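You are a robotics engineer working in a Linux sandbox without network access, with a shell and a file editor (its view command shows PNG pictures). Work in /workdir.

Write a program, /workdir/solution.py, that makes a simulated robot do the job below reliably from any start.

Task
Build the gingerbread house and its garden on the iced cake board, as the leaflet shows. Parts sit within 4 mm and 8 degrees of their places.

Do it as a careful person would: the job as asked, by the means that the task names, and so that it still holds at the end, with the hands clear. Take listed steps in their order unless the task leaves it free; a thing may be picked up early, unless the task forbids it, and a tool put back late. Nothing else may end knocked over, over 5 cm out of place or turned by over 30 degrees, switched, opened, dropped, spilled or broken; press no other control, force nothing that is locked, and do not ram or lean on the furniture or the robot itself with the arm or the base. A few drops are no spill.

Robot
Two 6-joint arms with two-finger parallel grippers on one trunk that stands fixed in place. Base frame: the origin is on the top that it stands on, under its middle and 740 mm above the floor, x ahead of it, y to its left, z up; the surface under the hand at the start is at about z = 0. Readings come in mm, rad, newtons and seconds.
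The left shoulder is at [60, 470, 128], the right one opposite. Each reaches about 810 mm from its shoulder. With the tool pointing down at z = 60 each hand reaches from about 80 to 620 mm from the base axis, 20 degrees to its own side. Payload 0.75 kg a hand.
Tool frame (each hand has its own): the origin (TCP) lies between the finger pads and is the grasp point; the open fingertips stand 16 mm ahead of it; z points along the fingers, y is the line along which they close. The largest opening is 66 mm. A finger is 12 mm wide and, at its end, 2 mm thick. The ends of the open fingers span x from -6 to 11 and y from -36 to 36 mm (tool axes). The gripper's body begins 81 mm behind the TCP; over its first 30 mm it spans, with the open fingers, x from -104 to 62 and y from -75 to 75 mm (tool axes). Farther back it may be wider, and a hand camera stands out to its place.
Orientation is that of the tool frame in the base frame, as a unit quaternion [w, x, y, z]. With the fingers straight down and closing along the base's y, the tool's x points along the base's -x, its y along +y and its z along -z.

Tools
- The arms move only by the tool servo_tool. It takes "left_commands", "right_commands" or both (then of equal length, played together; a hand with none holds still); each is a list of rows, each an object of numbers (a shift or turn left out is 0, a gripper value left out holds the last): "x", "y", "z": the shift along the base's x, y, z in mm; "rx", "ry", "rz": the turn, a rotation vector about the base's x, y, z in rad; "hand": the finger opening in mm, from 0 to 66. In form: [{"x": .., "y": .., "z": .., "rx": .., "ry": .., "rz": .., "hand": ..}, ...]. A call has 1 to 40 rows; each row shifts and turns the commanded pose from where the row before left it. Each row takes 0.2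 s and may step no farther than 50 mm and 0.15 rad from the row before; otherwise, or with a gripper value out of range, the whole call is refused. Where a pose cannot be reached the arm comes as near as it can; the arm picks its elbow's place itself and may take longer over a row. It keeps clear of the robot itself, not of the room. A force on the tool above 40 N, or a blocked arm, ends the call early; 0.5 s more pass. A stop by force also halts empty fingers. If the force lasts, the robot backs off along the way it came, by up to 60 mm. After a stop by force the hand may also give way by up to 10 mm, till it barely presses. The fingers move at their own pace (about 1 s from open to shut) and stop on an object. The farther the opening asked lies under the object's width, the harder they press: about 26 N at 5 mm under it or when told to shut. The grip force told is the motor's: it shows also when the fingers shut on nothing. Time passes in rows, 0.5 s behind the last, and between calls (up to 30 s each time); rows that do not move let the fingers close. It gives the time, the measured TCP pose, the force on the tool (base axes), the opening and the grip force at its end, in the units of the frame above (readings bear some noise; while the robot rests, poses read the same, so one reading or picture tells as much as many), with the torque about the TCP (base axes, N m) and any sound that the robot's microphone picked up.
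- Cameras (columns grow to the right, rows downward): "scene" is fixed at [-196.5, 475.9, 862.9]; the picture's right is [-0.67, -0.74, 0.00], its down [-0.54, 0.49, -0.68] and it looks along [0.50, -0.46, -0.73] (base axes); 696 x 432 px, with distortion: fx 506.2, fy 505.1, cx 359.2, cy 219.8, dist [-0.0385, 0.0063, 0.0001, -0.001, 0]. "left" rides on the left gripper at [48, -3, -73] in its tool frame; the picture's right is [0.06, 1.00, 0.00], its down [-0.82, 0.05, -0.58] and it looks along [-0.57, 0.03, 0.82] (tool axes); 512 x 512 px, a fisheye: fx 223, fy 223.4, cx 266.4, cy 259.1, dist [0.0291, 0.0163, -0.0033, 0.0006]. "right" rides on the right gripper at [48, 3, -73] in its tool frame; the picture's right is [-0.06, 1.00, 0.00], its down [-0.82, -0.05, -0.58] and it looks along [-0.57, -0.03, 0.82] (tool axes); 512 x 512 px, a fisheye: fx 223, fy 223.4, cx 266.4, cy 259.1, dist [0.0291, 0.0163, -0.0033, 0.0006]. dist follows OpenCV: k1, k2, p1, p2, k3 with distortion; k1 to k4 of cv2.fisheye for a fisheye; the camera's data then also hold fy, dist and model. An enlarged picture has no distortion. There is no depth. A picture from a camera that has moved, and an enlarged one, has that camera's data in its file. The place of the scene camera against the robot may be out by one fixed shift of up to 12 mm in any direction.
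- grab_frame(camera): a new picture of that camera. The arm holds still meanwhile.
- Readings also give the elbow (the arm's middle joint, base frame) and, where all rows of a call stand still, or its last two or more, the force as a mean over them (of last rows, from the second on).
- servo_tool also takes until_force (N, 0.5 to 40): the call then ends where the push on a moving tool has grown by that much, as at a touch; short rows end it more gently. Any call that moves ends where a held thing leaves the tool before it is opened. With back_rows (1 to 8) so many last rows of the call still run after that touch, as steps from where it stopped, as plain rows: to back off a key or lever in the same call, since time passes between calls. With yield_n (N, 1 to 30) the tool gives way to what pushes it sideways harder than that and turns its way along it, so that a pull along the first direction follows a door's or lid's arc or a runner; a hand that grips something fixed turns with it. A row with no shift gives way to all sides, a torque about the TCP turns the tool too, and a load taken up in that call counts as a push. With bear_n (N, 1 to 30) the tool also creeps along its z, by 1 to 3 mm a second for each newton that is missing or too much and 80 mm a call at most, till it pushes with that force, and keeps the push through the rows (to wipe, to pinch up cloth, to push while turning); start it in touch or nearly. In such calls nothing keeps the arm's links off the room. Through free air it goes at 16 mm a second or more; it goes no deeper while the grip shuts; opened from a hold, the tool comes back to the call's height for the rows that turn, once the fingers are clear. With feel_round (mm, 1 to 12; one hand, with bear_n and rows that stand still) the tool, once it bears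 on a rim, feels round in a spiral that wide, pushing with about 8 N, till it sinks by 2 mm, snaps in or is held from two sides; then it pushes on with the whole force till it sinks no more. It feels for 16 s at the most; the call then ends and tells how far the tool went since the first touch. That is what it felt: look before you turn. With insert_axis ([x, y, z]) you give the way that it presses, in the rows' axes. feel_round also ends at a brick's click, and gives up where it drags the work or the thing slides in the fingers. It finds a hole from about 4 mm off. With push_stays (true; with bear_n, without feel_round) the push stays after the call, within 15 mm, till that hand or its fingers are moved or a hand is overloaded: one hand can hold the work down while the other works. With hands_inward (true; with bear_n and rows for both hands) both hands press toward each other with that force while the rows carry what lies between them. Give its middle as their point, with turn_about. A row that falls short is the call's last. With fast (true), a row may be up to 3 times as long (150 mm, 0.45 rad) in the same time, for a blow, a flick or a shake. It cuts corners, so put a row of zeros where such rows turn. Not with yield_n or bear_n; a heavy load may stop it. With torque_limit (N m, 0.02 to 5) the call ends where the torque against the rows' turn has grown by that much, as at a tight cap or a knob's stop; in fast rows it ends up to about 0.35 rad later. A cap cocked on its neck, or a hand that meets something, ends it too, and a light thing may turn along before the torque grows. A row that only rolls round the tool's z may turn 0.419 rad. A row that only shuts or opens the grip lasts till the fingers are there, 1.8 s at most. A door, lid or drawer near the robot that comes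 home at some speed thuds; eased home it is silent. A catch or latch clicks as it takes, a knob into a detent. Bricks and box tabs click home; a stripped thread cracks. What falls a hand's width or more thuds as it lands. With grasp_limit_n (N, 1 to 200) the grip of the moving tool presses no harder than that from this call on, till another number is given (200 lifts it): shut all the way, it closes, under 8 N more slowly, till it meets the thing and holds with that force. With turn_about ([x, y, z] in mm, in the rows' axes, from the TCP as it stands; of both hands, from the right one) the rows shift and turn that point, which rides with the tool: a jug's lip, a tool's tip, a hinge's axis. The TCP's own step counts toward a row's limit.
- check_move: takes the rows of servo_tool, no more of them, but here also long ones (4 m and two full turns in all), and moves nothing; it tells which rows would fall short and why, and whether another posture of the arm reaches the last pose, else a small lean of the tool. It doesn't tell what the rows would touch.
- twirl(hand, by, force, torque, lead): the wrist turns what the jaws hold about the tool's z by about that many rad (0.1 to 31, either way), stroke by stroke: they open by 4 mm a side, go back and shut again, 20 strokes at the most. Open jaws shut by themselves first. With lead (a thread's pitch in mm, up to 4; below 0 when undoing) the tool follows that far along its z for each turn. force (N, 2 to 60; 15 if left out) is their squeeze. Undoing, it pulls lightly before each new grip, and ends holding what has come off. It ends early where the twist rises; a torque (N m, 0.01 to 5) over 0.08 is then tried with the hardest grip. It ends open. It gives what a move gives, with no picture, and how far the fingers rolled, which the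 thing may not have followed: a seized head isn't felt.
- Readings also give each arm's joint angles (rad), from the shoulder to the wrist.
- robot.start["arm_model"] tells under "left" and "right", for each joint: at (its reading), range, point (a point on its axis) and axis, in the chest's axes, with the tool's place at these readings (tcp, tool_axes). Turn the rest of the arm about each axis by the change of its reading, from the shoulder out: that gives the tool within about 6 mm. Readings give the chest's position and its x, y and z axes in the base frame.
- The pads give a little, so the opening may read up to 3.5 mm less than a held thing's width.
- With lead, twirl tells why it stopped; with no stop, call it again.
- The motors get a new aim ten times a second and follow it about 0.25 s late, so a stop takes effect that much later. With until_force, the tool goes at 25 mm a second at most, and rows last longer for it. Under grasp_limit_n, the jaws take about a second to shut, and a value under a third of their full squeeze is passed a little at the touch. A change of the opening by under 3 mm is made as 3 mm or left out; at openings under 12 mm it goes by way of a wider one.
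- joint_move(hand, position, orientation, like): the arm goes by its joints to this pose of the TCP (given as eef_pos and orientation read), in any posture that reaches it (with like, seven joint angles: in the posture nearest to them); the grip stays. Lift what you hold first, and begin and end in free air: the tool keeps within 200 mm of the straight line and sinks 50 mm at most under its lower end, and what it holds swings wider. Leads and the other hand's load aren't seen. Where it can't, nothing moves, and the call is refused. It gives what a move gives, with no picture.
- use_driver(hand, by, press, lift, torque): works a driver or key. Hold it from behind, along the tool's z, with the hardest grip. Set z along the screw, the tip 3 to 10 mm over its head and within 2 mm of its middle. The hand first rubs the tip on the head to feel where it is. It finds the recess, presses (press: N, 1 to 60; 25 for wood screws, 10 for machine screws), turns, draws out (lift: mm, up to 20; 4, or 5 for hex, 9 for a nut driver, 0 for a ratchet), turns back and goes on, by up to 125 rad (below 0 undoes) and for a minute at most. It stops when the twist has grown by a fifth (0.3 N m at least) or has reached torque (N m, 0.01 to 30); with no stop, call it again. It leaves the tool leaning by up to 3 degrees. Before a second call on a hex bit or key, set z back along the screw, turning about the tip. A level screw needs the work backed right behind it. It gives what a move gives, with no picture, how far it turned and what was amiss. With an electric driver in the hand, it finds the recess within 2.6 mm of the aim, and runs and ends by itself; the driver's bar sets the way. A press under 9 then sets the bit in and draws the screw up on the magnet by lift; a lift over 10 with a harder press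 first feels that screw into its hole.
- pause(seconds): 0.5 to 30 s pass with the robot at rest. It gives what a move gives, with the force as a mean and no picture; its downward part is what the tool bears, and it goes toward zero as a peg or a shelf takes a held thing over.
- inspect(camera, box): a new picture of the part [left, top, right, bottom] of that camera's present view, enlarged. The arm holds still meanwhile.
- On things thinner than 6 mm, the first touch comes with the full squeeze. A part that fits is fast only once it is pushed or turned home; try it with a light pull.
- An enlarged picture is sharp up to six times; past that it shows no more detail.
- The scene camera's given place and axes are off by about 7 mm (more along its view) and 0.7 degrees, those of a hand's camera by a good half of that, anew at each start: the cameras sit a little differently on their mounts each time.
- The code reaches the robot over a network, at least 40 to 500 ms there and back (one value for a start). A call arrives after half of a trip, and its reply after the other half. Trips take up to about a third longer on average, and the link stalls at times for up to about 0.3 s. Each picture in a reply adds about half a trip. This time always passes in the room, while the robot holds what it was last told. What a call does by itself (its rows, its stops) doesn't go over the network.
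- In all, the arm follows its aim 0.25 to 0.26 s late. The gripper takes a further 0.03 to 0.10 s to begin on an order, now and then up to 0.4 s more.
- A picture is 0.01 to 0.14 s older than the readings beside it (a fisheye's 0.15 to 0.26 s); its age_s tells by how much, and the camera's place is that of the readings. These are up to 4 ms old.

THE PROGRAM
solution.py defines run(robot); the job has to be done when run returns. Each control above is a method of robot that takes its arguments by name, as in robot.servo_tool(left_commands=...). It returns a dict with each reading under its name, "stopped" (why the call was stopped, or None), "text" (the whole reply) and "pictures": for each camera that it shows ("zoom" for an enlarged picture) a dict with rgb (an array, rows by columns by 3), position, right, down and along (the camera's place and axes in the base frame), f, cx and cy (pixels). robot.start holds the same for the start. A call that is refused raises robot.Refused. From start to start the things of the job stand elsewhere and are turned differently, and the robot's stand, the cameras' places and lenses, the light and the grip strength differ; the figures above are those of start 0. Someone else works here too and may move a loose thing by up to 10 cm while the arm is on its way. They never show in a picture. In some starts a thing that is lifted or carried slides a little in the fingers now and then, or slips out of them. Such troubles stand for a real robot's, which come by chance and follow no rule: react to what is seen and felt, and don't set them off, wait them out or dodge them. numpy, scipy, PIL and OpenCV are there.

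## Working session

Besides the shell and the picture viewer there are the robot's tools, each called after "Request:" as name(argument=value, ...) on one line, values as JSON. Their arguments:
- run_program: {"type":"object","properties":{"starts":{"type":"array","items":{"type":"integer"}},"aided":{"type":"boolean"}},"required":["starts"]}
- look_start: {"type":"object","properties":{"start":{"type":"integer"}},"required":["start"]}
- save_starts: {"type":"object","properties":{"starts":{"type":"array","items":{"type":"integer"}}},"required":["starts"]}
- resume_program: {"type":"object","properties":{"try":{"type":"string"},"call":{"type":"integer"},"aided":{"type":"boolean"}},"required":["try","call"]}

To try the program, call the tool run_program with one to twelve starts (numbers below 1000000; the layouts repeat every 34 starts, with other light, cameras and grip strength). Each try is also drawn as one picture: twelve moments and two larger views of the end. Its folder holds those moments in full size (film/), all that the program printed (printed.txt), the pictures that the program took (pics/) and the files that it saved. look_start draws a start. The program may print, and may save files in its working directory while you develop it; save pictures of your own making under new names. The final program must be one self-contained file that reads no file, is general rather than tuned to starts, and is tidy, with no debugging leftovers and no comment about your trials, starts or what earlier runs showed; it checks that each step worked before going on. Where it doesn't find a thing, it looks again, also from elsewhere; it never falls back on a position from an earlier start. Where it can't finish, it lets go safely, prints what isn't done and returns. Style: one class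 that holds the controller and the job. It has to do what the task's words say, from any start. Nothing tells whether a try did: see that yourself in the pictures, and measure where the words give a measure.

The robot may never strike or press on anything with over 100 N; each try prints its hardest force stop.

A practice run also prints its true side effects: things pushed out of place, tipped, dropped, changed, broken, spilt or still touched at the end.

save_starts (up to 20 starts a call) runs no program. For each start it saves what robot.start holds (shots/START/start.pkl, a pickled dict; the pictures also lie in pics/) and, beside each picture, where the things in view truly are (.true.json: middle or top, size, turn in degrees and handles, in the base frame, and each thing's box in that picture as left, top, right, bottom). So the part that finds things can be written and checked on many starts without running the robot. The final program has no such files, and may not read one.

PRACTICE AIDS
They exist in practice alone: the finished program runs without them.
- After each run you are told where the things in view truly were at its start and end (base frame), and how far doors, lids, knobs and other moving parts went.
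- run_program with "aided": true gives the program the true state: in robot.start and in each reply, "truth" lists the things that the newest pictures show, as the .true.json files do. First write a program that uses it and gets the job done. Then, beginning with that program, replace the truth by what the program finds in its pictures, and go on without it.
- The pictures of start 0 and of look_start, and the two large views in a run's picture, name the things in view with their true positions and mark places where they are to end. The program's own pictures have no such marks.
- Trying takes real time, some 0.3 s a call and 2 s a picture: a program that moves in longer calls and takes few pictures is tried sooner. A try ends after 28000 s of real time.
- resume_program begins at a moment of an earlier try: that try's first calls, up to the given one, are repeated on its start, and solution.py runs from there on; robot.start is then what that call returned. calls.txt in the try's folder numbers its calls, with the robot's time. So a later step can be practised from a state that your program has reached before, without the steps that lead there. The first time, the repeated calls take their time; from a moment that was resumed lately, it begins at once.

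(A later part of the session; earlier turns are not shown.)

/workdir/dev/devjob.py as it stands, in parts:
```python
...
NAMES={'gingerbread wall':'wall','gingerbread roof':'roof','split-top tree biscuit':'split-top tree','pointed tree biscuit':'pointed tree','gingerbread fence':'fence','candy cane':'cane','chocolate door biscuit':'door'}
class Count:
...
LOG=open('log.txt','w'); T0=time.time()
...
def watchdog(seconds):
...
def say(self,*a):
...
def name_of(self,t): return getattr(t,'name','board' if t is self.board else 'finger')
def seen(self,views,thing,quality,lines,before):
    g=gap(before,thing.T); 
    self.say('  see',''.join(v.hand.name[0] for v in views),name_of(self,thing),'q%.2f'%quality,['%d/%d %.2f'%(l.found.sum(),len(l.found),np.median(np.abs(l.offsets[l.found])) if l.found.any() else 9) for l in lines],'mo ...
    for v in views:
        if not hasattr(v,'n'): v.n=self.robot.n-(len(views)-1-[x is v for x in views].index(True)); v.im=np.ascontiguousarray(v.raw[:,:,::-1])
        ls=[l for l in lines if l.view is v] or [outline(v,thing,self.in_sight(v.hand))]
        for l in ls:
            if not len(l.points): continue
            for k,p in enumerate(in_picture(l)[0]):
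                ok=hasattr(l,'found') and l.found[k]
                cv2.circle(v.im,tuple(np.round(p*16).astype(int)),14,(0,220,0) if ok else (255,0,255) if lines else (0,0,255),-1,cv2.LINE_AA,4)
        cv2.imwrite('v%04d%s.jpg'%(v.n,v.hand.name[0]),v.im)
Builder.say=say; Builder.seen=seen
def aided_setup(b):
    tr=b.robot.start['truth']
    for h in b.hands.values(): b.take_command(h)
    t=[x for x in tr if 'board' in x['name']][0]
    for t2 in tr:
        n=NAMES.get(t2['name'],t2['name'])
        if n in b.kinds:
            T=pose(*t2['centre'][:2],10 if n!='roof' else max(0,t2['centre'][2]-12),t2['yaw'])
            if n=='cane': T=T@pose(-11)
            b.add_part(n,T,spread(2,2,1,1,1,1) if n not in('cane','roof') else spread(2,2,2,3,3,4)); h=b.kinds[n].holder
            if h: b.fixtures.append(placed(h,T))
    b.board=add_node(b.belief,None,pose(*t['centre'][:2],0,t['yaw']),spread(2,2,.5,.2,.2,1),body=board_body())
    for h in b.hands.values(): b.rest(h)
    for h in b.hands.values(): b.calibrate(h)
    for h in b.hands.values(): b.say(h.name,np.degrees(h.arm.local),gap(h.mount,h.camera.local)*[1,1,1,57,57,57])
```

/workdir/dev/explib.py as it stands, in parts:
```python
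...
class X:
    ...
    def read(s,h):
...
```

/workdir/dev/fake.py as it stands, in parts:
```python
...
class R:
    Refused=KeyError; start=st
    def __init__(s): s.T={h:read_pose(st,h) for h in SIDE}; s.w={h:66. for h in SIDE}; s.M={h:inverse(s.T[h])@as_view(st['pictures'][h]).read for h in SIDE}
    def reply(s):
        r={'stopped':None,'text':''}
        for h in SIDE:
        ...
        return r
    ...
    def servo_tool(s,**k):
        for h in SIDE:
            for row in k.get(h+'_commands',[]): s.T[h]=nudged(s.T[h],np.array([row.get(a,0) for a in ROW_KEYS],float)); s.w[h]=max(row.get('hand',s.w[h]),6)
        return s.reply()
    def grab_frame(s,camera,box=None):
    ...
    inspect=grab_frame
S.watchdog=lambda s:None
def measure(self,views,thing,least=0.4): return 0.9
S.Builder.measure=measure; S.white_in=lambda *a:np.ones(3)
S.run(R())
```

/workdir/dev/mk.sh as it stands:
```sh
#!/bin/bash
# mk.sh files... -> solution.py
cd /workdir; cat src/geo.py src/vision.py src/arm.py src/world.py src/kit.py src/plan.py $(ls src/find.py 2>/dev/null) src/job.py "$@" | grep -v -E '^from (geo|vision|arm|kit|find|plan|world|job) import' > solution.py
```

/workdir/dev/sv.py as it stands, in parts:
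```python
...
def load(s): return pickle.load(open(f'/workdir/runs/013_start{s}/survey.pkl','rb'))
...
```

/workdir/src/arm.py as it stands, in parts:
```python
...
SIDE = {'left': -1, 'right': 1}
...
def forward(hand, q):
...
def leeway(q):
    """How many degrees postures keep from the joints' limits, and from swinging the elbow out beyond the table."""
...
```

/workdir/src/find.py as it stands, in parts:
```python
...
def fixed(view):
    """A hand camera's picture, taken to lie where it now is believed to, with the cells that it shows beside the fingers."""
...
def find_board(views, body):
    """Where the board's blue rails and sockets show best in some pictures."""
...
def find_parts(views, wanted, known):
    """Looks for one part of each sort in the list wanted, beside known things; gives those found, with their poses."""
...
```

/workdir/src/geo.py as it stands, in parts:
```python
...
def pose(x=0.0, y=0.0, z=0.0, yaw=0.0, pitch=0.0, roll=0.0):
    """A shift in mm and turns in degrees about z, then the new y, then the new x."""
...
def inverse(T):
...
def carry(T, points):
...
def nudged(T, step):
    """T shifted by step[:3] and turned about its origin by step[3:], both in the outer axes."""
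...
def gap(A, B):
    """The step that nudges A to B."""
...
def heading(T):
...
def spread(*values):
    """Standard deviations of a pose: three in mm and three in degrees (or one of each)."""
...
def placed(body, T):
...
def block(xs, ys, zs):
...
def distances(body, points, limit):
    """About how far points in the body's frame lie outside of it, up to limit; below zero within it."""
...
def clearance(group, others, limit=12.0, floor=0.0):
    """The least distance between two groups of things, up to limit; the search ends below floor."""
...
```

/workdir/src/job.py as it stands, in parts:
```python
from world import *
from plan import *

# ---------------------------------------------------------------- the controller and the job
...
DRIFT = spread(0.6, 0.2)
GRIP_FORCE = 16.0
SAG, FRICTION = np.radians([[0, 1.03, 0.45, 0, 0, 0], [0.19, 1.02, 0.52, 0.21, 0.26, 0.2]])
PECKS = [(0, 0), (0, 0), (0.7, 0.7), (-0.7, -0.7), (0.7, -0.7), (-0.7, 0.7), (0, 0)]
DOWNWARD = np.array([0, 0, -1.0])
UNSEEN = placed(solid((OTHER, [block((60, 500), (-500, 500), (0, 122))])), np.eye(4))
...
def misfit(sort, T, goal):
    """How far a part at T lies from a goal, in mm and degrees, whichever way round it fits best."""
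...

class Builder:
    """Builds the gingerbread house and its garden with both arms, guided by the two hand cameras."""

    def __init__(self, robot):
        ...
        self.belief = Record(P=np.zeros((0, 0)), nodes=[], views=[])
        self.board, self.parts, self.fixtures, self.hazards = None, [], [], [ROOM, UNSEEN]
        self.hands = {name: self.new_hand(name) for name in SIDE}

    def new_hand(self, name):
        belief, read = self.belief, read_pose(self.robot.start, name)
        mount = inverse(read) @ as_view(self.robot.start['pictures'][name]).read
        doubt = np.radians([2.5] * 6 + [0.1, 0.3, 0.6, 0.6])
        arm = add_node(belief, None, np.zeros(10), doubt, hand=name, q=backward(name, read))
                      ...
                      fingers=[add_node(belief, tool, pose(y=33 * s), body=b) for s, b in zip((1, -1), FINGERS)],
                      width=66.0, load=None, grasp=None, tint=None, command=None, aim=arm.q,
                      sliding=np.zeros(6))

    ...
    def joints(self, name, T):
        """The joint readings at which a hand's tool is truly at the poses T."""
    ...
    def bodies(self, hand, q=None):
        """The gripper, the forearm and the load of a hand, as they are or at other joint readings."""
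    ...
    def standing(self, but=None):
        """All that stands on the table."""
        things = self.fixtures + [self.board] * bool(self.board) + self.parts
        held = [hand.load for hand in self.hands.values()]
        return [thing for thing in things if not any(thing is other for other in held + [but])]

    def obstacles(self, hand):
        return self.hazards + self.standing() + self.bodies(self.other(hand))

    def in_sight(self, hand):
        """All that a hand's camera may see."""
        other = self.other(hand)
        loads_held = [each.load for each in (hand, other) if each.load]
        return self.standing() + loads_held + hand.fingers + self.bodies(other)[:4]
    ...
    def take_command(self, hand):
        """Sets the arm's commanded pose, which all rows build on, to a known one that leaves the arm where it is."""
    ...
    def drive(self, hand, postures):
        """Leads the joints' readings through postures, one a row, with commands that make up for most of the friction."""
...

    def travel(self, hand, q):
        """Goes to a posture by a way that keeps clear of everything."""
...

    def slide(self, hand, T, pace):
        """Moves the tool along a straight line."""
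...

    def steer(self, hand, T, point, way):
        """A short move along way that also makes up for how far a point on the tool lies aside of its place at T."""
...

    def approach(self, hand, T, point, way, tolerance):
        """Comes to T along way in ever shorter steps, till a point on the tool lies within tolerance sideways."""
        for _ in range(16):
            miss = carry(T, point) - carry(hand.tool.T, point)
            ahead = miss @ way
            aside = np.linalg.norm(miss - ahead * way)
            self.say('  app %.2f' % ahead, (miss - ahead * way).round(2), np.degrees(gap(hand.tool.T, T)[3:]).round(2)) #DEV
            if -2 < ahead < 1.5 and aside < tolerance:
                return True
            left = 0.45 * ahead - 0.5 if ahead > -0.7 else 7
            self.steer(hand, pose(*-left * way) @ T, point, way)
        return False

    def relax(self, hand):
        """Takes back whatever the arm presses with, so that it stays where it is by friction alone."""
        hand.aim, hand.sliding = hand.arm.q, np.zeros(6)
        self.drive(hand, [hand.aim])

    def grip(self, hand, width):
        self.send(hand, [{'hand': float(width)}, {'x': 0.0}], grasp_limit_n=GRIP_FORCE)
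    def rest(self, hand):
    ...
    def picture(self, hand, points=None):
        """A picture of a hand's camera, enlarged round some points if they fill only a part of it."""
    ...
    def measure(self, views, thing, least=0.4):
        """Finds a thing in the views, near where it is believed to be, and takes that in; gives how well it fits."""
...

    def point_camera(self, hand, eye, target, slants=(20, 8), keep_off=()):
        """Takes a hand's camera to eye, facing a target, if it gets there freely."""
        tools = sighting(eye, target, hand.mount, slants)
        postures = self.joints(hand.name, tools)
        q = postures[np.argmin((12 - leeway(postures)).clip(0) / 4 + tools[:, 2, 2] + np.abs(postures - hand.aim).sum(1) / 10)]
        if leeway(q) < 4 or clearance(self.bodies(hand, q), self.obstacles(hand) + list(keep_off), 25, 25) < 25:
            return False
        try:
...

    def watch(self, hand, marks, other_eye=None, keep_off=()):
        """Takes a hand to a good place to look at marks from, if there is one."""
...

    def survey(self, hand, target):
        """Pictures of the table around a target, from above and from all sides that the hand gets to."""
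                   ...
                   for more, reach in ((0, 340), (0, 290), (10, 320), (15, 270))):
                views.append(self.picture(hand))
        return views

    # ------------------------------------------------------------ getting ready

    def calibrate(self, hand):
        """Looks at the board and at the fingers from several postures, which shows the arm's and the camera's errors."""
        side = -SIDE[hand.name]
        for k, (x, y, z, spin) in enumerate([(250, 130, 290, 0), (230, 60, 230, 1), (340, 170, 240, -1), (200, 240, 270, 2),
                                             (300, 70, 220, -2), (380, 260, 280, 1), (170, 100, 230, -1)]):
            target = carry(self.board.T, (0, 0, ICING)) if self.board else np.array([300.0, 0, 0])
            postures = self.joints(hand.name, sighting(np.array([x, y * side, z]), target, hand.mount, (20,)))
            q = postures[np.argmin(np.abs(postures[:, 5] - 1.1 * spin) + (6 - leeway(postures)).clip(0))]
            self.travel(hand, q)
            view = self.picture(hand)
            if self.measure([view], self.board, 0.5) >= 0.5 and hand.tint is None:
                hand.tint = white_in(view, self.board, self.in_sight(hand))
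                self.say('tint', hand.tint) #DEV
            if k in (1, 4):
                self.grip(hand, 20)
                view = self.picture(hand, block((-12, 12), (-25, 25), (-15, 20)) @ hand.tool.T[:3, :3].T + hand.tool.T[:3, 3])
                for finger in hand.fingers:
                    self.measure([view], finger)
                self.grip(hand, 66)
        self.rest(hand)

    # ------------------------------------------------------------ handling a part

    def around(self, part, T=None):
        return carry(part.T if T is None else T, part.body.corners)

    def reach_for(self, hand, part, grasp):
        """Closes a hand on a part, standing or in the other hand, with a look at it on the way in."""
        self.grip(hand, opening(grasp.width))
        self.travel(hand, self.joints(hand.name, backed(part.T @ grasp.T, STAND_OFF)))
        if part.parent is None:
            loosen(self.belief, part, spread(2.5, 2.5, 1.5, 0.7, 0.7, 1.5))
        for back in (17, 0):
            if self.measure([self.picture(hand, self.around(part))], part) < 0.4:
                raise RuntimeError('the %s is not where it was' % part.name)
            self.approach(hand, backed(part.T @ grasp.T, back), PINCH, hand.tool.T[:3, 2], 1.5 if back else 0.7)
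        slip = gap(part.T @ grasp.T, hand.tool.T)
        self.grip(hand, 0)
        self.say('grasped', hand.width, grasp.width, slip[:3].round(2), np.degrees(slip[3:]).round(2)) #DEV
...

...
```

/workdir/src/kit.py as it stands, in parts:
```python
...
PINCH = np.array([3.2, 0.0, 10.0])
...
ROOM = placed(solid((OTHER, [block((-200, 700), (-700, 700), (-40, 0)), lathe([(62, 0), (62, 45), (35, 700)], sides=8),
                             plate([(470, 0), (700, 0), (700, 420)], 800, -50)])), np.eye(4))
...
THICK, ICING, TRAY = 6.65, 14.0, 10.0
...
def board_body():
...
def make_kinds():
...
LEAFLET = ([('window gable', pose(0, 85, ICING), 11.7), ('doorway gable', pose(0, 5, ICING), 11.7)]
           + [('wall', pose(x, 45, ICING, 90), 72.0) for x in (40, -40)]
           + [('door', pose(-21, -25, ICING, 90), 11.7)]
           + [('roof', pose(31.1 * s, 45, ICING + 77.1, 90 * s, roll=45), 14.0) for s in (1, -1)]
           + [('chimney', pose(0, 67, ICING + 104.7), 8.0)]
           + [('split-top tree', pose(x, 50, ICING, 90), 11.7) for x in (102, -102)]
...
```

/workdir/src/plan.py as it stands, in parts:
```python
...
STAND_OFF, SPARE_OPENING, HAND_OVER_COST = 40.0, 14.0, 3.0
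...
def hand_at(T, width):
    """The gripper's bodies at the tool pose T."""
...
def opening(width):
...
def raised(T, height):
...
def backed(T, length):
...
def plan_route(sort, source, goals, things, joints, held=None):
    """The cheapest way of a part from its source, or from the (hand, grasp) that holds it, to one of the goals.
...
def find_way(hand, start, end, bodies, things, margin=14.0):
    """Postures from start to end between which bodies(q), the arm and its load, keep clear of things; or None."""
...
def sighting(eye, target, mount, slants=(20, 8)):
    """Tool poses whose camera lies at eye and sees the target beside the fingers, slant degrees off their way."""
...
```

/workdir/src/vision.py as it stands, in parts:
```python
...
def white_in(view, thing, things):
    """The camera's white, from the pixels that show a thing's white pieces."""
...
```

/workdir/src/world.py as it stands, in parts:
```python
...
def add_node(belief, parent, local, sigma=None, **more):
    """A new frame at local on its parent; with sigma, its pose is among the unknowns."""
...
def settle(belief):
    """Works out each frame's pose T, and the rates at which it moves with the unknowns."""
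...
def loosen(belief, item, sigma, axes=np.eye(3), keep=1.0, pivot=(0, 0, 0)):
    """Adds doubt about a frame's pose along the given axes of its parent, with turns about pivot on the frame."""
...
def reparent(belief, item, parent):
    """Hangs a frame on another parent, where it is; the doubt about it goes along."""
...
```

```bash
cd /workdir; python3 - <<'E'
p='/workdir/src/job.py'; s=open(p).read()

s=s.replace('''        self.board, self.parts, self.fixtures, self.hazards = None, [], [], [ROOM, UNSEEN]
        self.hands = {name: self.new_hand(name) for name in SIDE}
''','''        self.hands = {name: self.new_hand(name) for name in SIDE}
        self.board = add_node(self.belief, None, np.eye(4), spread(1, 1), name='board', body=board_body(), found=False)
        self.parts = [add_node(self.belief, None, np.eye(4), spread(1, 1), name=name, sort=self.kinds[name],
                               body=self.kinds[name].body, found=False, goal=None, rise=LIFT) for name, _, _ in LEAFLET]
        self.holders, self.hazards = [], [ROOM, UNSEEN]
''')
s=s.replace('''GRIP_FORCE = 16.0
''','''GRIP_FORCE, LIFT, ATTEMPTS = 16.0, 22.0, 6
SURVEYS = [[('left', 290, 290), ('right', 290, -290)], [('left', 300, 50), ('right', 260, -50)],
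           [('left', 170, 170), ('right', 170, -170)], [('left', 330, 430), ('right', 330, -430)]]
''')
s=s.replace('''        things = self.fixtures + [self.board] * bool(self.board) + self.parts
        held = [hand.load for hand in self.hands.values()]
        return [thing for thing in things if not any(thing is other for other in held + [but])]
''','''        held = [hand.load for hand in self.hands.values()]
        return self.holders + [thing for thing in [self.board] + self.parts
                               if thing.found and not any(thing is other for other in held + [but])]

    def set_down(self, thing, T, sigma):
        """Takes a thing to stand at T on the table, whatever was believed of it before."""
        thing.parent, thing.local, thing.found = None, T, True
        loosen(self.belief, thing, sigma, keep=0)
        settle(self.belief)
''')

old=s[s.index('    def approach('):s.index('    def relax(')]
new='''    def approach(self, hand, T, point, way, tolerance):
        """Comes to T along way in ever shorter steps, till a point on the tool lies within tolerance sideways.

        Gives False where something is in the way."""
        due, lost = None, 0.0
        for _ in range(16):
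            miss = carry(T, point) - carry(hand.tool.T, point)
            ahead = miss @ way
            aside = np.linalg.norm(miss - ahead * way)
            lost = 0.0 if due is None else max(0.0, lost + ahead - due)
            self.say('  app %.2f lost %.1f' % (ahead, lost), (miss - ahead * way).round(2), np.degrees(gap(hand.tool.T, T)[3:]).round(2), self.robot.last[hand.name + '_ft_force']) #DEV
            if -2 < ahead < 1.5 and aside < tolerance or lost > 6:
                break
            left = 0.45 * ahead - 0.5 if ahead > -0.7 else 7
            due = left + 0.4 * abs(ahead - left)
            self.steer(hand, pose(*-left * way) @ T, point, way)
        return lost <= 6

'''
s=s.replace(old,new)

s=s[:s.index('    # ------------------------------------------------------------ getting ready')]+'''    # ------------------------------------------------------------ getting ready

    def locate_board(self):
        """Looks for the board from above, from one place after another."""
        for name, x, y, z in (('left', 250, 130, 310), ('right', 250, -130, 310), ('left', 340, 40, 350), ('right', 200, -40, 350)):
            hand, board = self.hands[name], self.board
            self.rest(self.other(hand))
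            if self.point_camera(hand, np.array([x, y, z]), np.array([300.0, 0, 0])):
                view = self.picture(hand)
                loosen(self.belief, board, spread(3, 3, 0, 0, 0, 1))
                if board.found and self.measure([view], board, 0.5) >= 0.5:
                    return
                self.set_down(board, find_board([fixed(view)], board.body), spread(15, 15, 0.5, 0.2, 0.2, 5))
                if self.measure([view], board, 0.5) >= 0.5:
                    return
                board.found = False
        raise RuntimeError('the board is not to be seen')

    def calibrate(self, hand):
        """Looks at the board and at the fingers from several postures, which shows the arm's and the camera's errors."""
        self.rest(self.other(hand))
        good = 0
        for x, y, z, roll in [(250, 130, 290, 0), (230, 60, 240, 1), (340, 170, 250, -1), (200, 240, 270, 2),
                              (300, 70, 240, -2), (380, 260, 280, 1), (170, 100, 240, -1)]:
            eye = np.array([x, -SIDE[hand.name] * y, z])
            if not self.point_camera(hand, eye, carry(self.board.T, (0, 0, ICING)), (20,), roll=1.1 * roll):
                continue
            view = self.picture(hand)
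            if self.measure([view], self.board, 0.5) < 0.5:
                continue
            good += 1
            if good == 1:
                hand.tint = white_in(view, self.board, self.in_sight(hand))
            if good in (2, 4):
                self.grip(hand, 20)
                view = self.picture(hand, carry(hand.tool.T, block((-12, 12), (-25, 25), (-15, 20))))
                for finger in hand.fingers:
                    self.measure([view], finger)
                self.grip(hand, 66)
        self.say('CAL', hand.name, good, hand.tint, np.degrees(hand.arm.local), gap(hand.mount, hand.camera.local) * [1, 1, 1, 57, 57, 57]) #DEV
        if good < 3:
            raise RuntimeError('the %s camera does not make out the board' % hand.name)

    def take_stock(self):
        """Finds anew all the parts that are not in place, looking from more and more places while one is missing."""
        for hand in self.hands.values():
            self.rest(hand)
        loose = [part for part in self.parts if part.goal is None]
        for part in loose:
            part.found = False
        self.holders, self.hazards = [holder for holder in self.holders if holder.parent is None], [ROOM, UNSEEN]
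        views = []
        for surveys in SURVEYS:
            for name, x, y in surveys:
                views += self.survey(self.hands[name], np.array([x, y, 30.0]))
                self.rest(self.hands[name])
            known = [thing for thing in [self.board] + self.parts if thing.found]
            guessed = find_parts(views, [part.sort for part in loose], known)
            self.dump_survey(views, guessed) #DEV
            if len(guessed) == len(loose):
                break
        for guess in guessed:
            part = next(part for part in loose if part.sort is guess.sort and not part.found)
            self.set_down(part, guess.T, spread(2, 2, 2, 2, 2, 120 / part.body.half[0]))
            part.rise = LIFT
            self.say('FOUND', part.name, part.T[:3, 3].round(), 'yaw %.0f up %.2f score %.2f gain %d' % (heading(part.T), part.T[2, 2], guess.score, guess.gain)) #DEV
            if guess.holder:
                self.holders.append(add_node(self.belief, part, np.eye(4), body=guess.holder))
        self.hazards = [ROOM]

    # ------------------------------------------------------------ handling a part

    def around(self, part, T=None):
        return carry(part.T if T is None else T, part.body.corners)

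    def reach_for(self, hand, part, grasp):
        """Closes a hand on a part, standing or in the other hand, with two looks at it on the way in."""
        self.grip(hand, opening(grasp.width))
        self.travel(hand, self.joints(hand.name, backed(part.T @ grasp.T, STAND_OFF)))
        hand.close_in = True
        if part.parent is None:
            loosen(self.belief, part, spread(2.5, 2.5, 1.5, 0.7, 0.7, 1.5))
        for back in (17, 0):
            if self.measure([self.picture(hand, self.around(part))], part) < 0.4:
                part.found = False
                raise RuntimeError('the %s is not where it was' % part.name)
            if not self.approach(hand, backed(part.T @ grasp.T, back), PINCH, hand.tool.T[:3, 2], 1.5 if back else 0.7):
                grasp.cost += 2
                raise RuntimeError('the fingers do not get round the %s' % part.name)
        slip = gap(part.T @ grasp.T, hand.tool.T) #DEV
        self.grip(hand, 0)
        self.say('grasped', hand.width, grasp.width, slip[:3].round(2), np.degrees(slip[3:]).round(2)) #DEV
        if not grasp.width - 4.5 < hand.width < grasp.width + 2.5:
            grasp.cost += 2
            part.found = False
            raise RuntimeError('the fingers did not shut on the %s' % part.name)
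        for holder in self.holders:
            if holder.parent is part:
                holder.parent, holder.local = None, holder.T
        miss = gap(np.eye(4), inverse(part.T @ grasp.T) @ hand.tool.T) * [1, 0, 1, 0, 1, 0]
        part.parent, part.local, part.goal = hand.tool, inverse(grasp.T @ nudged(np.eye(4), miss)), None
        hand.load, hand.grasp = part, grasp
        self.doubt_grip(hand, spread(0.7, 0.4, 0.7, 1.5, 1.5, 1), keep=0)

    def doubt_grip(self, hand, sigma, keep=1.0):
        loosen(self.belief, hand.load, sigma, keep=keep, pivot=carry(inverse(hand.load.local), PINCH))
        settle(self.belief)

    def check_grip(self, hands):
        """Finds out with the hands' cameras how the part lies in the first of them, even if it has slid."""
        part = hands[0].load
        self.doubt_grip(hands[0], spread(1.5, 0.3, 1.5, 1, 3, 0.5))
        views = [self.picture(hand, self.around(part)) for hand in hands]
        if self.measure(views, part, 0.55) < 0.55:
            self.doubt_grip(hands[0], spread(5, 0.3, 5, 2, 15, 2))
            if self.measure(views, part) < 0.4:
                raise RuntimeError('the %s is not in the hand as it was' % part.name)

    def let_go(self, hand):
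        """Opens the fingers and draws the hand back."""
        self.relax(hand)
        hand.load = None
        self.grip(hand, opening(hand.width + 1))
        self.slide(hand, backed(hand.tool.T, STAND_OFF), 7)
        hand.close_in = False

    def lift(self, hand, height):
        self.slide(hand, raised(hand.tool.T, height), 3)
        hand.close_in = False

    def hand_over(self, giver, where, grasp):
        taker, part = self.other(giver), giver.load
        self.rest(taker)
        self.travel(giver, self.joints(giver.name, where @ inverse(part.local)))
        self.check_grip([giver])
        self.reach_for(taker, part, grasp)
        taker.close_in = False
        self.let_go(giver)

    def seat_of(self, part, goal):
        """A part's place on the board, moved along with the parts that it joins, as they truly stand."""
        points, moved = [], []
        for other in self.neighbours(part, goal):
            local = carry(inverse(goal) @ other.goal, other.body.dots)
            near = other.body.dots[distances(part.body, local, 4) < 4]
            points, moved = points + list(carry(other.goal, near)), moved + list(carry(other.local, near))
        if not points:
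            return self.board.T @ goal
        (a, at), (b, to) = ((p - p.mean(0), p.mean(0)) for p in (np.array(points) * [1, 1, 0], np.array(moved) * [1, 1, 0]))
        yaw = np.degrees(np.arctan2(np.cross(a, b)[:, 2].sum(), (a * b).sum()))
        return self.board.T @ pose(*to, yaw) @ pose(*-at) @ goal

    def neighbours(self, part, goal):
        return [other for other in self.parts if other is not part and other.goal is not None
                and clearance([placed(part.body, goal)], [placed(other.body, other.goal)], 3) < 2]

    def look_at_work(self, hands, part, goal):
        """Measures the board, the parts that a part joins and the part itself, with the given hands' cameras."""
        points = np.r_[self.around(part), self.around(part, self.board.T @ goal)]
        views = [self.picture(hand, points) for hand in hands]
        for view in views:
            self.measure([view], self.board)
        for other in self.neighbours(part, goal):
            self.measure(views, other)
        return self.measure(views, part)

    def fit(self, hand, goal, short, entry):
        """Lowers the part in the hand into its place, to short mm above it, and lets go."""
        part, helper = hand.load, self.other(hand)

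        def tool_for(height, offset=(0, 0)):
            return pose(*offset, height) @ self.seat_of(part, goal) @ inverse(part.local)

        def height():
            return part.T[2, 3] - self.seat_of(part, goal)[2, 3]

        self.rest(helper)
        self.travel(hand, self.joints(hand.name, tool_for(entry + 18)))
        stroke = [body for T in (tool_for(0), backed(tool_for(0), STAND_OFF)) for body in hand_at(T, 30)]
        foot = part.body.dots[np.argsort(carry(goal, part.body.dots)[:, 2])[:len(part.body.dots) // 2:12]]
        marks = carry(raised(self.board.T @ goal, entry + 3), foot)
        lookers = [hand] + [helper] * self.watch(helper, marks, hand.camera.T[:3, 3], stroke)
        self.check_grip(lookers)
        self.look_at_work(lookers, part, goal)
        level, part.rise, hand.close_in = entry + 2, entry + 8, True
        for attempt, offset in enumerate(PECKS):
            point = part.local[:3, 3]
            self.approach(hand, tool_for(level + 7), point, DOWNWARD, 1.5)
            self.doubt_grip(hand, spread(0.1, 0.15))
            self.look_at_work(lookers, part, goal)
            lost = 0.0 if self.approach(hand, tool_for(level, offset), point, DOWNWARD, 0.45) else np.inf
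            for _ in range(40):
                before = height()
                if lost > 3 or before < (short + 1 if short else -1.5):
                    break
                self.steer(hand, tool_for(before - 3, offset), point, DOWNWARD)
                lost = max(0.0, lost + 2 - 1.5 * (before - height()))
                miss = gap(self.seat_of(part, goal), part.T) #DEV
                self.say('  down lost %.1f' % lost, miss[:3].round(2), np.degrees(miss[3:]).round(2), self.robot.last[hand.name + '_ft_force']) #DEV
            self.doubt_grip(hand, spread(0.7, 0.3, 0.7, 1, 2, 0.5))
            for other in self.neighbours(part, goal):
                loosen(self.belief, other, spread(0.5, 0.5))
            self.relax(hand)
            self.look_at_work(lookers, part, goal)
            self.say('DOWN', attempt, 'height %.1f' % height()) #DEV
            if height() < short + 2.5:
                break
            level = min(height(), entry) + 2
            self.slide(hand, raised(hand.tool.T, 12), 3)
            self.doubt_grip(hand, spread(0.4, 0.2, 0.4, 0.7, 1, 0.4))
        else:
            raise RuntimeError('the %s does not go in' % part.name)
        reparent(self.belief, part, self.board)
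        part.local = nudged(part.local, np.r_[0, 0, goal[2, 3] - part.local[2, 3], 0, 0, 0])
        loosen(self.belief, part, spread(0.7, 0.7, 1 + short / 2, 1.5, 1.5, 1.5))
        for other in self.neighbours(part, goal):
            loosen(self.belief, other, spread(0.5, 0.5))
        self.let_go(hand)
        part.found = self.look_at_work(lookers, part, goal) >= 0.4
        self.say('PLACED', part.name, 'attempt', attempt, part.found, 'miss %.2f mm %.2f deg' % misfit(part.sort, part.local, goal)) #DEV
        if not part.found or not sits(part, goal):
            raise RuntimeError('the %s does not sit in its place' % part.name)
        part.goal = goal

    # ------------------------------------------------------------ the job

    def route_for(self, part, place, entry):
        """The legs by which a part gets to a place on the board; the last tells which way round and how deep."""
        shorts = (0, 4, 8) if part.name == 'pointed tree' else (0,)
        ends = [(place @ twin, short) for twin in part.sort.twins for short in shorts]
        goals = [(raised(self.board.T @ goal, short), entry + 5 - short, short / 4) for goal, short in ends]
        held = next(((hand.name, Record(T=inverse(part.local), width=hand.grasp.width, cost=0.0, fits=True))
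                     for hand in self.hands.values() if hand.load is part), None)
        route = plan_route(part.sort, (part.T, part.rise, 0), goals, self.hazards + self.standing(part), self.joints, held)
        if route:
            route[-1].goal, route[-1].short = next(end for end, (T, _, _) in zip(ends, goals) if T is route[-1].end)
        return route

    def put(self, name, place, entry):
        """Takes a part to a place on the board, by way of the other hand where that is needed."""
        free = [part for part in self.parts if part.name == name and part.goal is None]
        if not any(part.parent for part in free) and not all(part.found for part in free):
            self.take_stock()
        routes = [(self.route_for(part, place, entry), part) for part in [part for part in free if part.parent] or free if part.found]
        routes = [(route, part) for route, part in routes if route]
        if not routes:
            raise RuntimeError('no %s is found within reach' % name)
        route, part = min(routes, key=lambda each: each[0][0].cost)
        self.say('ROUTE', part.name, [(leg.hand, (leg.grasp.T @ np.r_[PINCH, 1])[:3].round(), leg.grasp.T[:3, 2].round(2)) for leg in route], route[0].cost) #DEV
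        hand = self.hands[route[0].hand]
        if hand.load is None:
            self.rest(self.other(hand))
            self.reach_for(hand, part, route[0].grasp)
            self.lift(hand, part.rise)
        for leg, later in zip(route, route[1:]):
            self.hand_over(self.hands[leg.hand], leg.end, later.grasp)
        self.fit(self.hands[route[-1].hand], route[-1].goal, route[-1].short, entry)

    def recover(self):
        """After a mishap: draws the hands out of the work, and finds out what they still hold."""
        for hand in self.hands.values():
            part = hand.load
            if part and (part.parent is not hand.tool or hand.width < hand.grasp.width - 4.5):
                hand.load = None
                if part.parent is hand.tool:
                    self.set_down(part, part.T, spread(5, 5))
                    part.found = False
            if hand.close_in and hand.load:
                self.relax(hand)
                self.lift(hand, part.rise)
            elif hand.close_in:
                self.let_go(hand)
            if hand.load:
                part.found = True
        for part in self.parts:
            if not part.found and part.parent is self.board:
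                self.set_down(part, part.T, spread(5, 5))
                part.found = False

    def do_step(self, step):
        for attempt in range(ATTEMPTS):
            try:
                if attempt:
                    self.recover()
                self.put(*step)
                return True
            except (RuntimeError, LookupError, self.robot.Refused) as trouble:
                print('%s: %s' % (step[0], trouble))
                self.say('TROUBLE', step[0], trouble) #DEV
                self.trace() #DEV
        return False

    def build(self):
        for hand in self.hands.values():
            self.take_command(hand)
        self.locate_board()
        for hand in self.hands.values():
            self.calibrate(hand)
        self.take_stock()
        for step in LEAFLET:
            if not self.do_step(step):
                break
        for hand in self.hands.values():
            self.rest(hand)
'''
s=s.replace('''    def point_camera(self, hand, eye, target, slants=(20, 8), keep_off=()):
        """Takes a hand's camera to eye, facing a target, if it gets there freely."""
        tools = sighting(eye, target, hand.mount, slants)
        postures = self.joints(hand.name, tools)
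        q = postures[np.argmin((12 - leeway(postures)).clip(0) / 4 + tools[:, 2, 2] + np.abs(postures - hand.aim).sum(1) / 10)]
''','''    def point_camera(self, hand, eye, target, slants=(20, 8), keep_off=(), roll=None):
        """Takes a hand's camera to eye, facing a target, if it gets there freely; its last joint may be asked to be near roll."""
        tools = sighting(eye, target, hand.mount, slants)
        postures = self.joints(hand.name, tools)
        effort = np.abs(postures - hand.aim).sum(1) / 10 if roll is None else np.abs(postures[:, 5] - roll)
        q = postures[np.argmin((12 - leeway(postures)).clip(0) / 4 + tools[:, 2, 2] + effort)]
''')
s=s.replace("views.append(self.picture(hand))\n        return views","views.append(fixed(self.picture(hand)))\n        return views")
s=s.replace("command=None, aim=arm.q,\n                      sliding=np.zeros(6))","command=None, aim=arm.q,\n                      sliding=np.zeros(6), close_in=False)")
s=s.replace('''class Builder:''','''def sits(part, goal):
    """Whether a part on the board is at its goal, with something to spare."""
    mm, degrees = misfit(part.sort, part.local, goal)
    return mm < 3.3 and degrees < 6.5


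class Builder:''')
s=s.replace("from plan import *","from plan import *\nfrom find import *")
open(p,'w').write(s)

p='/workdir/dev/devjob.py'; s=open(p).read()
s=s[:s.index('def aided_setup')]+'''def trace(self): LOG.write(''.join(traceback.format_exc().splitlines(True)[-9:]))
def dump_survey(self,views,guessed):
    self.say('SURVEY',len(views),'views',len(guessed),'found')
    pickle.dump(dict(views=[dict(raw=v.raw,read=v.read,T=v.T,model=v.model,f=v.f,fy=v.fy,cx=v.cx,cy=v.cy,dist=v.dist,tint=v.hand.tint) for v in views],
        things=[(t.name,t.T,t.found) for t in [self.board]+self.parts],found=[([n for n,k in self.kinds.items() if k is g.sort][0],g.T) for g in guessed]),open('survey%d.pkl'%self.robot.n,'wb'))
Builder.trace=trace; Builder.dump_survey=dump_survey
'''
s=s.replace("'moved',g[:3].round(1),np.degrees(g[3:]).round(1))","'moved',g[:3].round(1),np.degrees(g[3:]).round(1),versus(self,thing))")
s=s.replace("def seen(self,",'''def versus(self,thing):
    """belief minus truth of a part's middle, both taken against the board"""
    tr=self.robot.truth or []; b=[t for t in tr if 'board' in t['name']]
    if b: self.true_board=b[0]
    if not hasattr(thing,'sort') or not hasattr(self,'true_board'): return ''
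    B=pose(*self.true_board['centre'][:2],0,self.true_board['yaw']); me=carry(inverse(self.board.T)@thing.T,thing.body.middle)
    c=[(carry(inverse(B),t['centre']),t) for t in tr if NAMES.get(t['name'],t['name'])==thing.name]
    if not c: return ''
    p,t=min(c,key=lambda x:np.linalg.norm(x[0]-me))
    return 'err %s %.1f'%((me-p).round(1),(heading(inverse(self.board.T)@thing.T)-t['yaw']+self.true_board['yaw']+90)%180-90)
def seen(self,''')
open(p,'w').write(s)
E
cat > dev/main1.py <<'E'
def run(robot):
    watchdog(LIMIT); robot=Count(robot); b=Builder(robot)
    try: b.build()
    except BaseException as e:
        traceback.print_exc(file=LOG); print('FAILED',repr(e))
    print(sum(p.goal is not None for p in b.parts),'placed',robot.n,'calls',robot.pics,'pics',round(time.time()-T0),'s'); LOG.flush(); signal.alarm(0); pickle.dump(robot.rows,open('rows.pkl','wb'))
LIMIT=2400
E
python3 - <<'E'
p='/workdir/dev/fake.py'; s=open(p).read()
s=s.replace("S.run(R())",'''tb=[t for t in st['truth'] if 'board' in t['name']][0]
S.find_board=lambda v,b:pose(*tb['centre'][:2],0,tb['yaw'])
def fp(views,wanted,known):
    out=[]; wanted=list(wanted); byname={}
    for t in st['truth']+[dict(name='chimney',centre=[150,-200,0],yaw=20),dict(name='lollipop',centre=[285,-394,0],yaw=90)]:
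        n=NAMES.get(t['name'],t['name']); k=S.KINDS.get(n)
        if k is not None and any(k is w for w in wanted):
            del wanted[[k is w for w in wanted].index(True)]
            T=pose(*t['centre'][:2],0 if n=='chimney' else 10 if n!='roof' else max(0,t['centre'][2]-12),t['yaw'])
            out.append(Record(sort=k,T=T@pose(-11) if n=='cane' else T,holder=k.holder,score=1,gain=1))
    return out
S.find_parts=fp; S.KINDS=make_kinds(); S.make_kinds=lambda:S.KINDS
S.fixed=lambda v:v
S.run(R())''')
s=s.replace("s.w[h]=max(row.get('hand',s.w[h]),6)","s.w[h]=row.get('hand',s.w[h]) or S.LASTW[0]")
s=s.replace("r={'stopped':None,'text':''}","r={'stopped':None,'text':'','left_ft_force':0,'right_ft_force':0}")
s=s.replace("S.watchdog=lambda s:None","""S.watchdog=lambda s:None
S.LASTW=[6]; _rf=S.Builder.reach_for
def rf(self,hand,part,grasp): S.LASTW[0]=grasp.width; return _rf(self,hand,part,grasp)
S.Builder.reach_for=rf""")
open(p,'w').write(s)
E
dev/mk.sh dev/devjob.py dev/main1.py; time timeout 500 python3 dev/fake.py 2 480 | tail -30; grep -E "ROUTE|PLACED|TROUBLE|CAL|SURVEY" tmp/fake/log.txt | cut -c1-200
```

```text
FAILED RuntimeError('the right camera does not make out the board')
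0 placed 22 calls 8 pics 1 s
[14 0s] CAL left 3 [1. 1. 1.] [0. 0. 0. 0. 0. 0. 0. 0. 0. 0.] [0. 0. 0. 0. 0. 0.]
[22 0s] CAL right 2 [1. 1. 1.] [0. 0. 0. 0. 0. 0. 0. 0. 0. 0.] [0. 0. 0. 0. 0. 0.]
real	0m3.233s
user	0m1.746s
sys	0m0.229s
```

```bash
cd /workdir; cat > /tmp/calp.py <<'E'
import sys; sys.path[:0]=['/workdir/src','/workdir/dev']
from dv import *
from job import *
st=pickle.load(open('/workdir/shots/2/start.pkl','rb'))
b=Builder(Record(start=st)); h=b.hands['left']
for tgt in ((290,0,14),(325,-55,14),(263,27,14)):
  for x, y, z, roll in [(250, 130, 290, 0), (230, 80, 250, 1), (340, 170, 250, -1), (200, 240, 270, 2),(300, 90, 260, -2), (380, 260, 280, 1), (170, 120, 250, -1)]:
    tools=sighting(np.array([x,y,z]),np.array(tgt,float),h.mount,(20,)); P=b.joints('left',tools)
    q=P[np.argmin((12 - leeway(P)).clip(0) / 4 + tools[:, 2, 2] + np.abs(P[:,5]-1.1*roll))]
    print(x,y,z,np.degrees(q).round(),'%.0f'%leeway(q),'%.0f'%clearance(b.bodies(h,q),b.obstacles(h),40), 'span %.0f'%np.linalg.norm(forward('left',q)[:3,3]-200*forward('left',q)[:3,2]-[60,470,128]))
E
python3 /tmp/calp.py
```

```text
250 130 290 [55. 12. 76. 12. 86. 10.] 25 40 span 510
230 80 250 [56. 11. 89. 18. 68. 54.] 24 26 span 473
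340 170 250 [ 48.  12.  83.  15.  77. -61.] 22 40 span 490
200 240 270 [ 33. -21. 128.  51.  59.  23.] -4 40 span 316
300 90 260 [  65.    4.   99.   -9.   50. -113.] 17 33 span 438
380 260 280 [ 13.   8. 108.  66.  85.  64.] 14 27 span 403
170 120 250 [ 92.   1. 112. -54.  60. -42.] 17 -0 span 385
250 130 290 [61.  8. 81.  2. 76. -8.] 21 40 span 498
230 80 250 [ 55.   2. 106.  31.  41.  65.] 14 24 span 410
340 170 250 [ 46.  10.  86.  19.  69. -52.] 20 40 span 482
200 240 270 [ 32. -23. 131.  59.  55.  17.] -5 40 span 302
300 90 260 [  64.   -0.  110.  -14.   27. -121.] 12 34 span 395
380 260 280 [ 13.   5. 114.  74.  78.  64.] 13 22 span 380
170 120 250 [ 93.  -0. 117. -66.  56. -32.] 15 2 span 366
250 130 290 [57. 16. 72. 10. 94.  3.] 27 40 span 523
230 80 250 [56. 15. 82. 18. 79. 53.] 28 25 span 492
340 170 250 [ 49.  12.  83.  14.  80. -71.] 23 40 span 490
200 240 270 [ 34. -19. 126.  47.  63.  25.] -3 40 span 329
300 90 260 [  65.    7.   92.   -5.   64. -112.] 21 37 span 463
380 260 280 [ 13.  10. 103.  61.  91.  63.] 14 29 span 421
170 120 250 [ 91.   1. 110. -46.  63. -50.] 17 1 span 394
```

```bash
cd /workdir; python3 - <<'E'
p='/workdir/src/job.py'; s=open(p).read()
old=s[s.index("        q = postures[np.argmin((12 - leeway(postures))"):s.index("    def watch(")]
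new='''        for q in postures[np.argsort((12 - leeway(postures)).clip(0) / 4 + tools[:, 2, 2] + effort)[:3]]:
            if leeway(q) > 4 and clearance(self.bodies(hand, q), self.obstacles(hand) + list(keep_off), 25, 25) >= 25:
                way = self.way_to(hand, q)
                if way:
                    self.follow(hand, way)
                    return True
        return False

'''
s=s.replace(old,new)
old=s[s.index("    def travel("):s.index("    def slide(")]
new='''    def way_to(self, hand, q):
        return find_way(hand.name, hand.aim, q, lambda at: self.bodies(hand, at), self.obstacles(hand))

    def follow(self, hand, way):
        self.say('way', hand.name, len(way), np.degrees(way[-1]).round()) #DEV
        self.drive(hand, [at for a, b in zip([hand.aim] + way, way) for at in self.leg(hand, a, b, 36)])

    def travel(self, hand, q):
        """Goes to a posture by a way that keeps clear of everything."""
        way = self.way_to(hand, q)
        if way is None:
            raise RuntimeError('no free way for the %s hand' % hand.name)
        self.follow(hand, way)

'''
s=s.replace(old,new)
s=s.replace("(RuntimeError, LookupError, self.robot.Refused)","(RuntimeError, self.robot.Refused)")
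s=s.replace('''[(250, 130, 290, 0), (230, 60, 240, 1), (340, 170, 250, -1), (200, 240, 270, 2),
                              (300, 70, 240, -2), (380, 260, 280, 1), (170, 100, 240, -1)]''','''[(250, 130, 290, 0), (230, 70, 265, 1), (340, 170, 255, -1), (230, 220, 285, 2),
                              (300, 80, 260, -2), (370, 240, 290, 1), (210, 130, 270, -1)]''')
open(p,'w').write(s)
E
dev/mk.sh dev/devjob.py dev/main1.py; time timeout 500 python3 dev/fake.py 2 480 | tail -30; grep -E "ROUTE|PLACED|TROUBLE|CAL|SURVEY" tmp/fake/log.txt | cut -c1-200
```

```text
window gable: 'left_ft_force'
window gable: 'left_ft_force'
window gable: 'left_ft_force'
window gable: 'left_ft_force'
window gable: 'left_ft_force'
window gable: 'left_ft_force'
0 placed 114 calls 37 pics 4 s
[27 0s] CAL left 7 [1. 1. 1.] [0. 0. 0. 0. 0. 0. 0. 0. 0. 0.] [0. 0. 0. 0. 0. 0.]
[50 1s] CAL right 7 [1. 1. 1.] [0. 0. 0. 0. 0. 0. 0. 0. 0. 0.] [0. 0. 0. 0. 0. 0.]
[80 2s] SURVEY 12 views 17 found
[80 3s] ROUTE window gable [('left', array([ 0.,  0., 92.]), array([ 0.,  0., -1.]))] 4.440892098500626e-16
[83 3s] TROUBLE window gable 'left_ft_force'
[86 3s] ROUTE window gable [('left', array([ 0.,  0., 92.]), array([ 0.,  0., -1.]))] 4.440892098500626e-16
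[89 3s] TROUBLE window gable 'left_ft_force'
[92 3s] ROUTE window gable [('left', array([ 0.,  0., 92.]), array([ 0.,  0., -1.]))] 4.440892098500626e-16
[95 3s] TROUBLE window gable 'left_ft_force'
[98 3s] ROUTE window gable [('left', array([ 0.,  0., 92.]), array([ 0.,  0., -1.]))] 4.440892098500626e-16
[101 3s] TROUBLE window gable 'left_ft_force'
[104 4s] ROUTE window gable [('left', array([ 0.,  0., 92.]), array([ 0.,  0., -1.]))] 4.440892098500626e-16
[107 4s] TROUBLE window gable 'left_ft_force'
[110 4s] ROUTE window gable [('left', array([ 0.,  0., 92.]), array([ 0.,  0., -1.]))] 4.440892098500626e-16
[113 4s] TROUBLE window gable 'left_ft_force'
real	0m5.194s
user	0m4.801s
sys	0m0.152s
```

```bash
cd /workdir; sed -i "s/self.robot.last\[hand.name + '_ft_force'\]/self.robot.last.get(hand.name + '_ft_force')/" src/job.py; sed -i 's/Refused=KeyError/Refused=EOFError/' dev/fake.py
dev/mk.sh dev/devjob.py dev/main1.py; time timeout 500 python3 dev/fake.py 2 480 | tail -30; grep -E "ROUTE|PLACED|TROUBLE|CAL|SURVEY" tmp/fake/log.txt | cut -c1-200 | sed 's/array//g'
```

```text
window gable: the fingers do not get round the window gable
window gable: the fingers do not get round the window gable
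window gable: the fingers do not get round the window gable
window gable: the fingers do not get round the window gable
window gable: the window gable does not go in
window gable: the window gable does not go in
0 placed 417 calls 101 pics 8 s
[27 0s] CAL left 7 [1. 1. 1.] [0. 0. 0. 0. 0. 0. 0. 0. 0. 0.] [0. 0. 0. 0. 0. 0.]
[50 1s] CAL right 7 [1. 1. 1.] [0. 0. 0. 0. 0. 0. 0. 0. 0. 0.] [0. 0. 0. 0. 0. 0.]
[80 2s] SURVEY 12 views 17 found
[80 2s] ROUTE window gable [('left', ([ 0.,  0., 92.]), ([ 0.,  0., -1.]))] 4.440892098500626e-16
[90 2s] TROUBLE window gable the fingers do not get round the window gable
[93 3s] ROUTE window gable [('left', ([ 0.,  0., 92.]), ([ 0.,  0., -1.]))] 4.440892098500626e-16
[105 3s] TROUBLE window gable the fingers do not get round the window gable
[108 3s] ROUTE window gable [('left', ([ 0.,  0., 99.]), ([ 0.,  0., -1.]))] 4.440892098500626e-16
[120 3s] TROUBLE window gable the fingers do not get round the window gable
[123 3s] ROUTE window gable [('left', ([ 0.,  0., 99.]), ([ 0.,  0., -1.]))] 4.440892098500626e-16
[135 3s] TROUBLE window gable the fingers do not get round the window gable
[138 4s] ROUTE window gable [('left', ([ 0.,  0., 92.]), ([ 0.26,  0.  , -0.97]))] 0.28125000000000133
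[279 5s] TROUBLE window gable the window gable does not go in
[281 6s] ROUTE window gable [('left', ([-0.,  0., 93.]), ([ 0.26, -0.  , -0.97]))] 0.13920398214179253
[415 7s] TROUBLE window gable the window gable does not go in
real	0m8.841s
user	0m8.416s
sys	0m0.111s
```

```bash
cd /workdir; sed -n '/ROUTE/,$p' tmp/fake/log.txt | head -24 | cut -c1-200; grep -A30 "^\[138 " tmp/fake/log.txt | tail -22 | cut -c1-150
```

```text
[80 2s] ROUTE window gable [('left', array([ 0.,  0., 92.]), array([ 0.,  0., -1.]))] 4.440892098500626e-16
[81 2s] way left 1 [ 32.  15.  85.   0.  80. -58.]
[83 2s]   app 29.67 lost 0.0 [-3.45  4.15 -0.13] [0.85 1.08 0.27] None
[84 2s]   app 8.86 lost 0.0 [ 0.58 -3.8   0.07] [-0.3  -0.02 -0.26] 0
[85 2s]   app 3.50 lost 0.0 [1.68 1.85 0.  ] [-0.02 -0.15 -0.13] 0
[86 2s]   app 1.09 lost 0.0 [-0.84 -1.49  0.01] [-0.04 -0.14 -0.11] 0
[87 2s]   app -0.01 lost 0.0 [ 0.97  1.56 -0.  ] [-0.03 -0.14 -0.13] 0
[88 2s]   app -0.50 lost 0.0 [-0.96 -1.54  0.  ] [-0.04 -0.14 -0.11] 0
[89 2s]   app -0.73 lost 0.0 [ 0.95  1.55 -0.01] [-0.03 -0.14 -0.13] 0
[90 2s]   app 23.11 lost 13.0 [-2.98 -0.25 -0.05] [ 1.01  1.58 -0.11] 0
[90 2s] TROUBLE window gable the fingers do not get round the window gable
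  File "/workdir/solution.py", line 1722, in put
    self.reach_for(hand, part, route[0].grasp)
    ~~~~~~~~~~~~~~^^^^^^^^^^^^^^^^^^^^^^^^^^^^
  File "/workdir/dev/fake.py", line 31, in rf
    def rf(self,hand,part,grasp): S.LASTW[0]=grasp.width; return _rf(self,hand,part,grasp)
                                                                 ~~~^^^^^^^^^^^^^^^^^^^^^^
  File "/workdir/solution.py", line 1558, in reach_for
    raise RuntimeError('the fingers do not get round the %s' % part.name)
RuntimeError: the fingers do not get round the window gable
[93 3s] ROUTE window gable [('left', array([ 0.,  0., 92.]), array([ 0.,  0., -1.]))] 4.440892098500626e-16
[94 3s] way left 1 [ 31.  14.  86.   0.  80. 121.]
[97 3s]   app 25.63 lost 0.0 [-1.88 -0.86 -0.02] [ 0.16  0.57 -0.27] None
[98 3s]   app 11.05 lost 0.0 [1.22 2.65 0.  ] [0.36 0.19 0.06] 0
[148 4s]   app 0.75 lost 0.0 [-0.02  0.01 -0.  ] [-0.09 -0.25  0.1 ] 0
[149 4s] grasped 7.0 7.0 [0.07 0.17 0.73] [ 0.09  0.25 -0.1 ]
[150 4s] way left 2 [ 77.  35.  56.  -4. 104. -17.]
[152 4s] way right 1 [  48.   51.   57.   59.  106. -118.]
[157 4s]   app 16.70 lost 0.0 [-0.47  3.98  0.  ] [1.05 0.36 0.27] None
[158 4s]   app 3.14 lost 0.0 [-0.47 -1.27  0.  ] [ 0.19 -0.15 -0.42] 0
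[159 4s]   app 3.23 lost 1.4 [0.22 2.73 0.  ] [ 0.59  0.26 -0.01] 0
[160 4s]   app 7.63 lost 7.2 [-1.17 -0.85  0.  ] [ 0.96  0.08 -0.  ] 0
[162 4s]   app 14.63 lost 0.0 [-1.17 -0.85  0.  ] [ 0.96  0.08 -0.  ] None
[163 4s]   app -2.84 lost 0.0 [ 1.96 -1.26  0.  ] [-0.6  -0.07 -0.01] 0
[164 4s]   app 15.49 lost 4.6 [-3.03  1.83  0.  ] [ 0.53  0.23 -0.03] 0
[165 4s]   app 7.59 lost 2.1 [3.31 0.46 0.  ] [ 0.64 -0.04 -0.  ] 0
[166 4s]   app -6.65 lost 0.0 [-2.64 -2.8   0.  ] [-0.85 -0.05  0.02] 0
[167 4s]   app 25.28 lost 12.8 [2.24 4.84 0.  ] [ 1.75  0.21 -0.03] 0
[170 4s] DOWN 0 height 52.4
[171 4s]   app 66.63 lost 0.0 [-0.26 12.75  0.  ] [6.36 1.35 0.09] 0
[172 4s]   app 10.46 lost 0.0 [-0.71 -0.05  0.  ] [-0.04 -0.02 -0.08] 0
[173 5s]   app 4.15 lost 0.0 [2.93 0.85 0.  ] [ 0.01 -0.13 -0.09] 0
[174 5s]   app 2.04 lost 0.0 [-2.54 -0.5   0.  ] [ 0.03 -0.01 -0.08] 0
[175 5s]   app 0.21 lost 0.0 [3.23 0.85 0.  ] [ 0.09 -0.24 -0.09] 0
[176 5s]   app 0.45 lost 0.6 [-3.13 -0.63  0.  ] [ 0.11  0.01 -0.07] 0
[177 5s]   app -0.07 lost 0.5 [3.1 0.9 0. ] [ 0.22 -0.21 -0.09] 0
```

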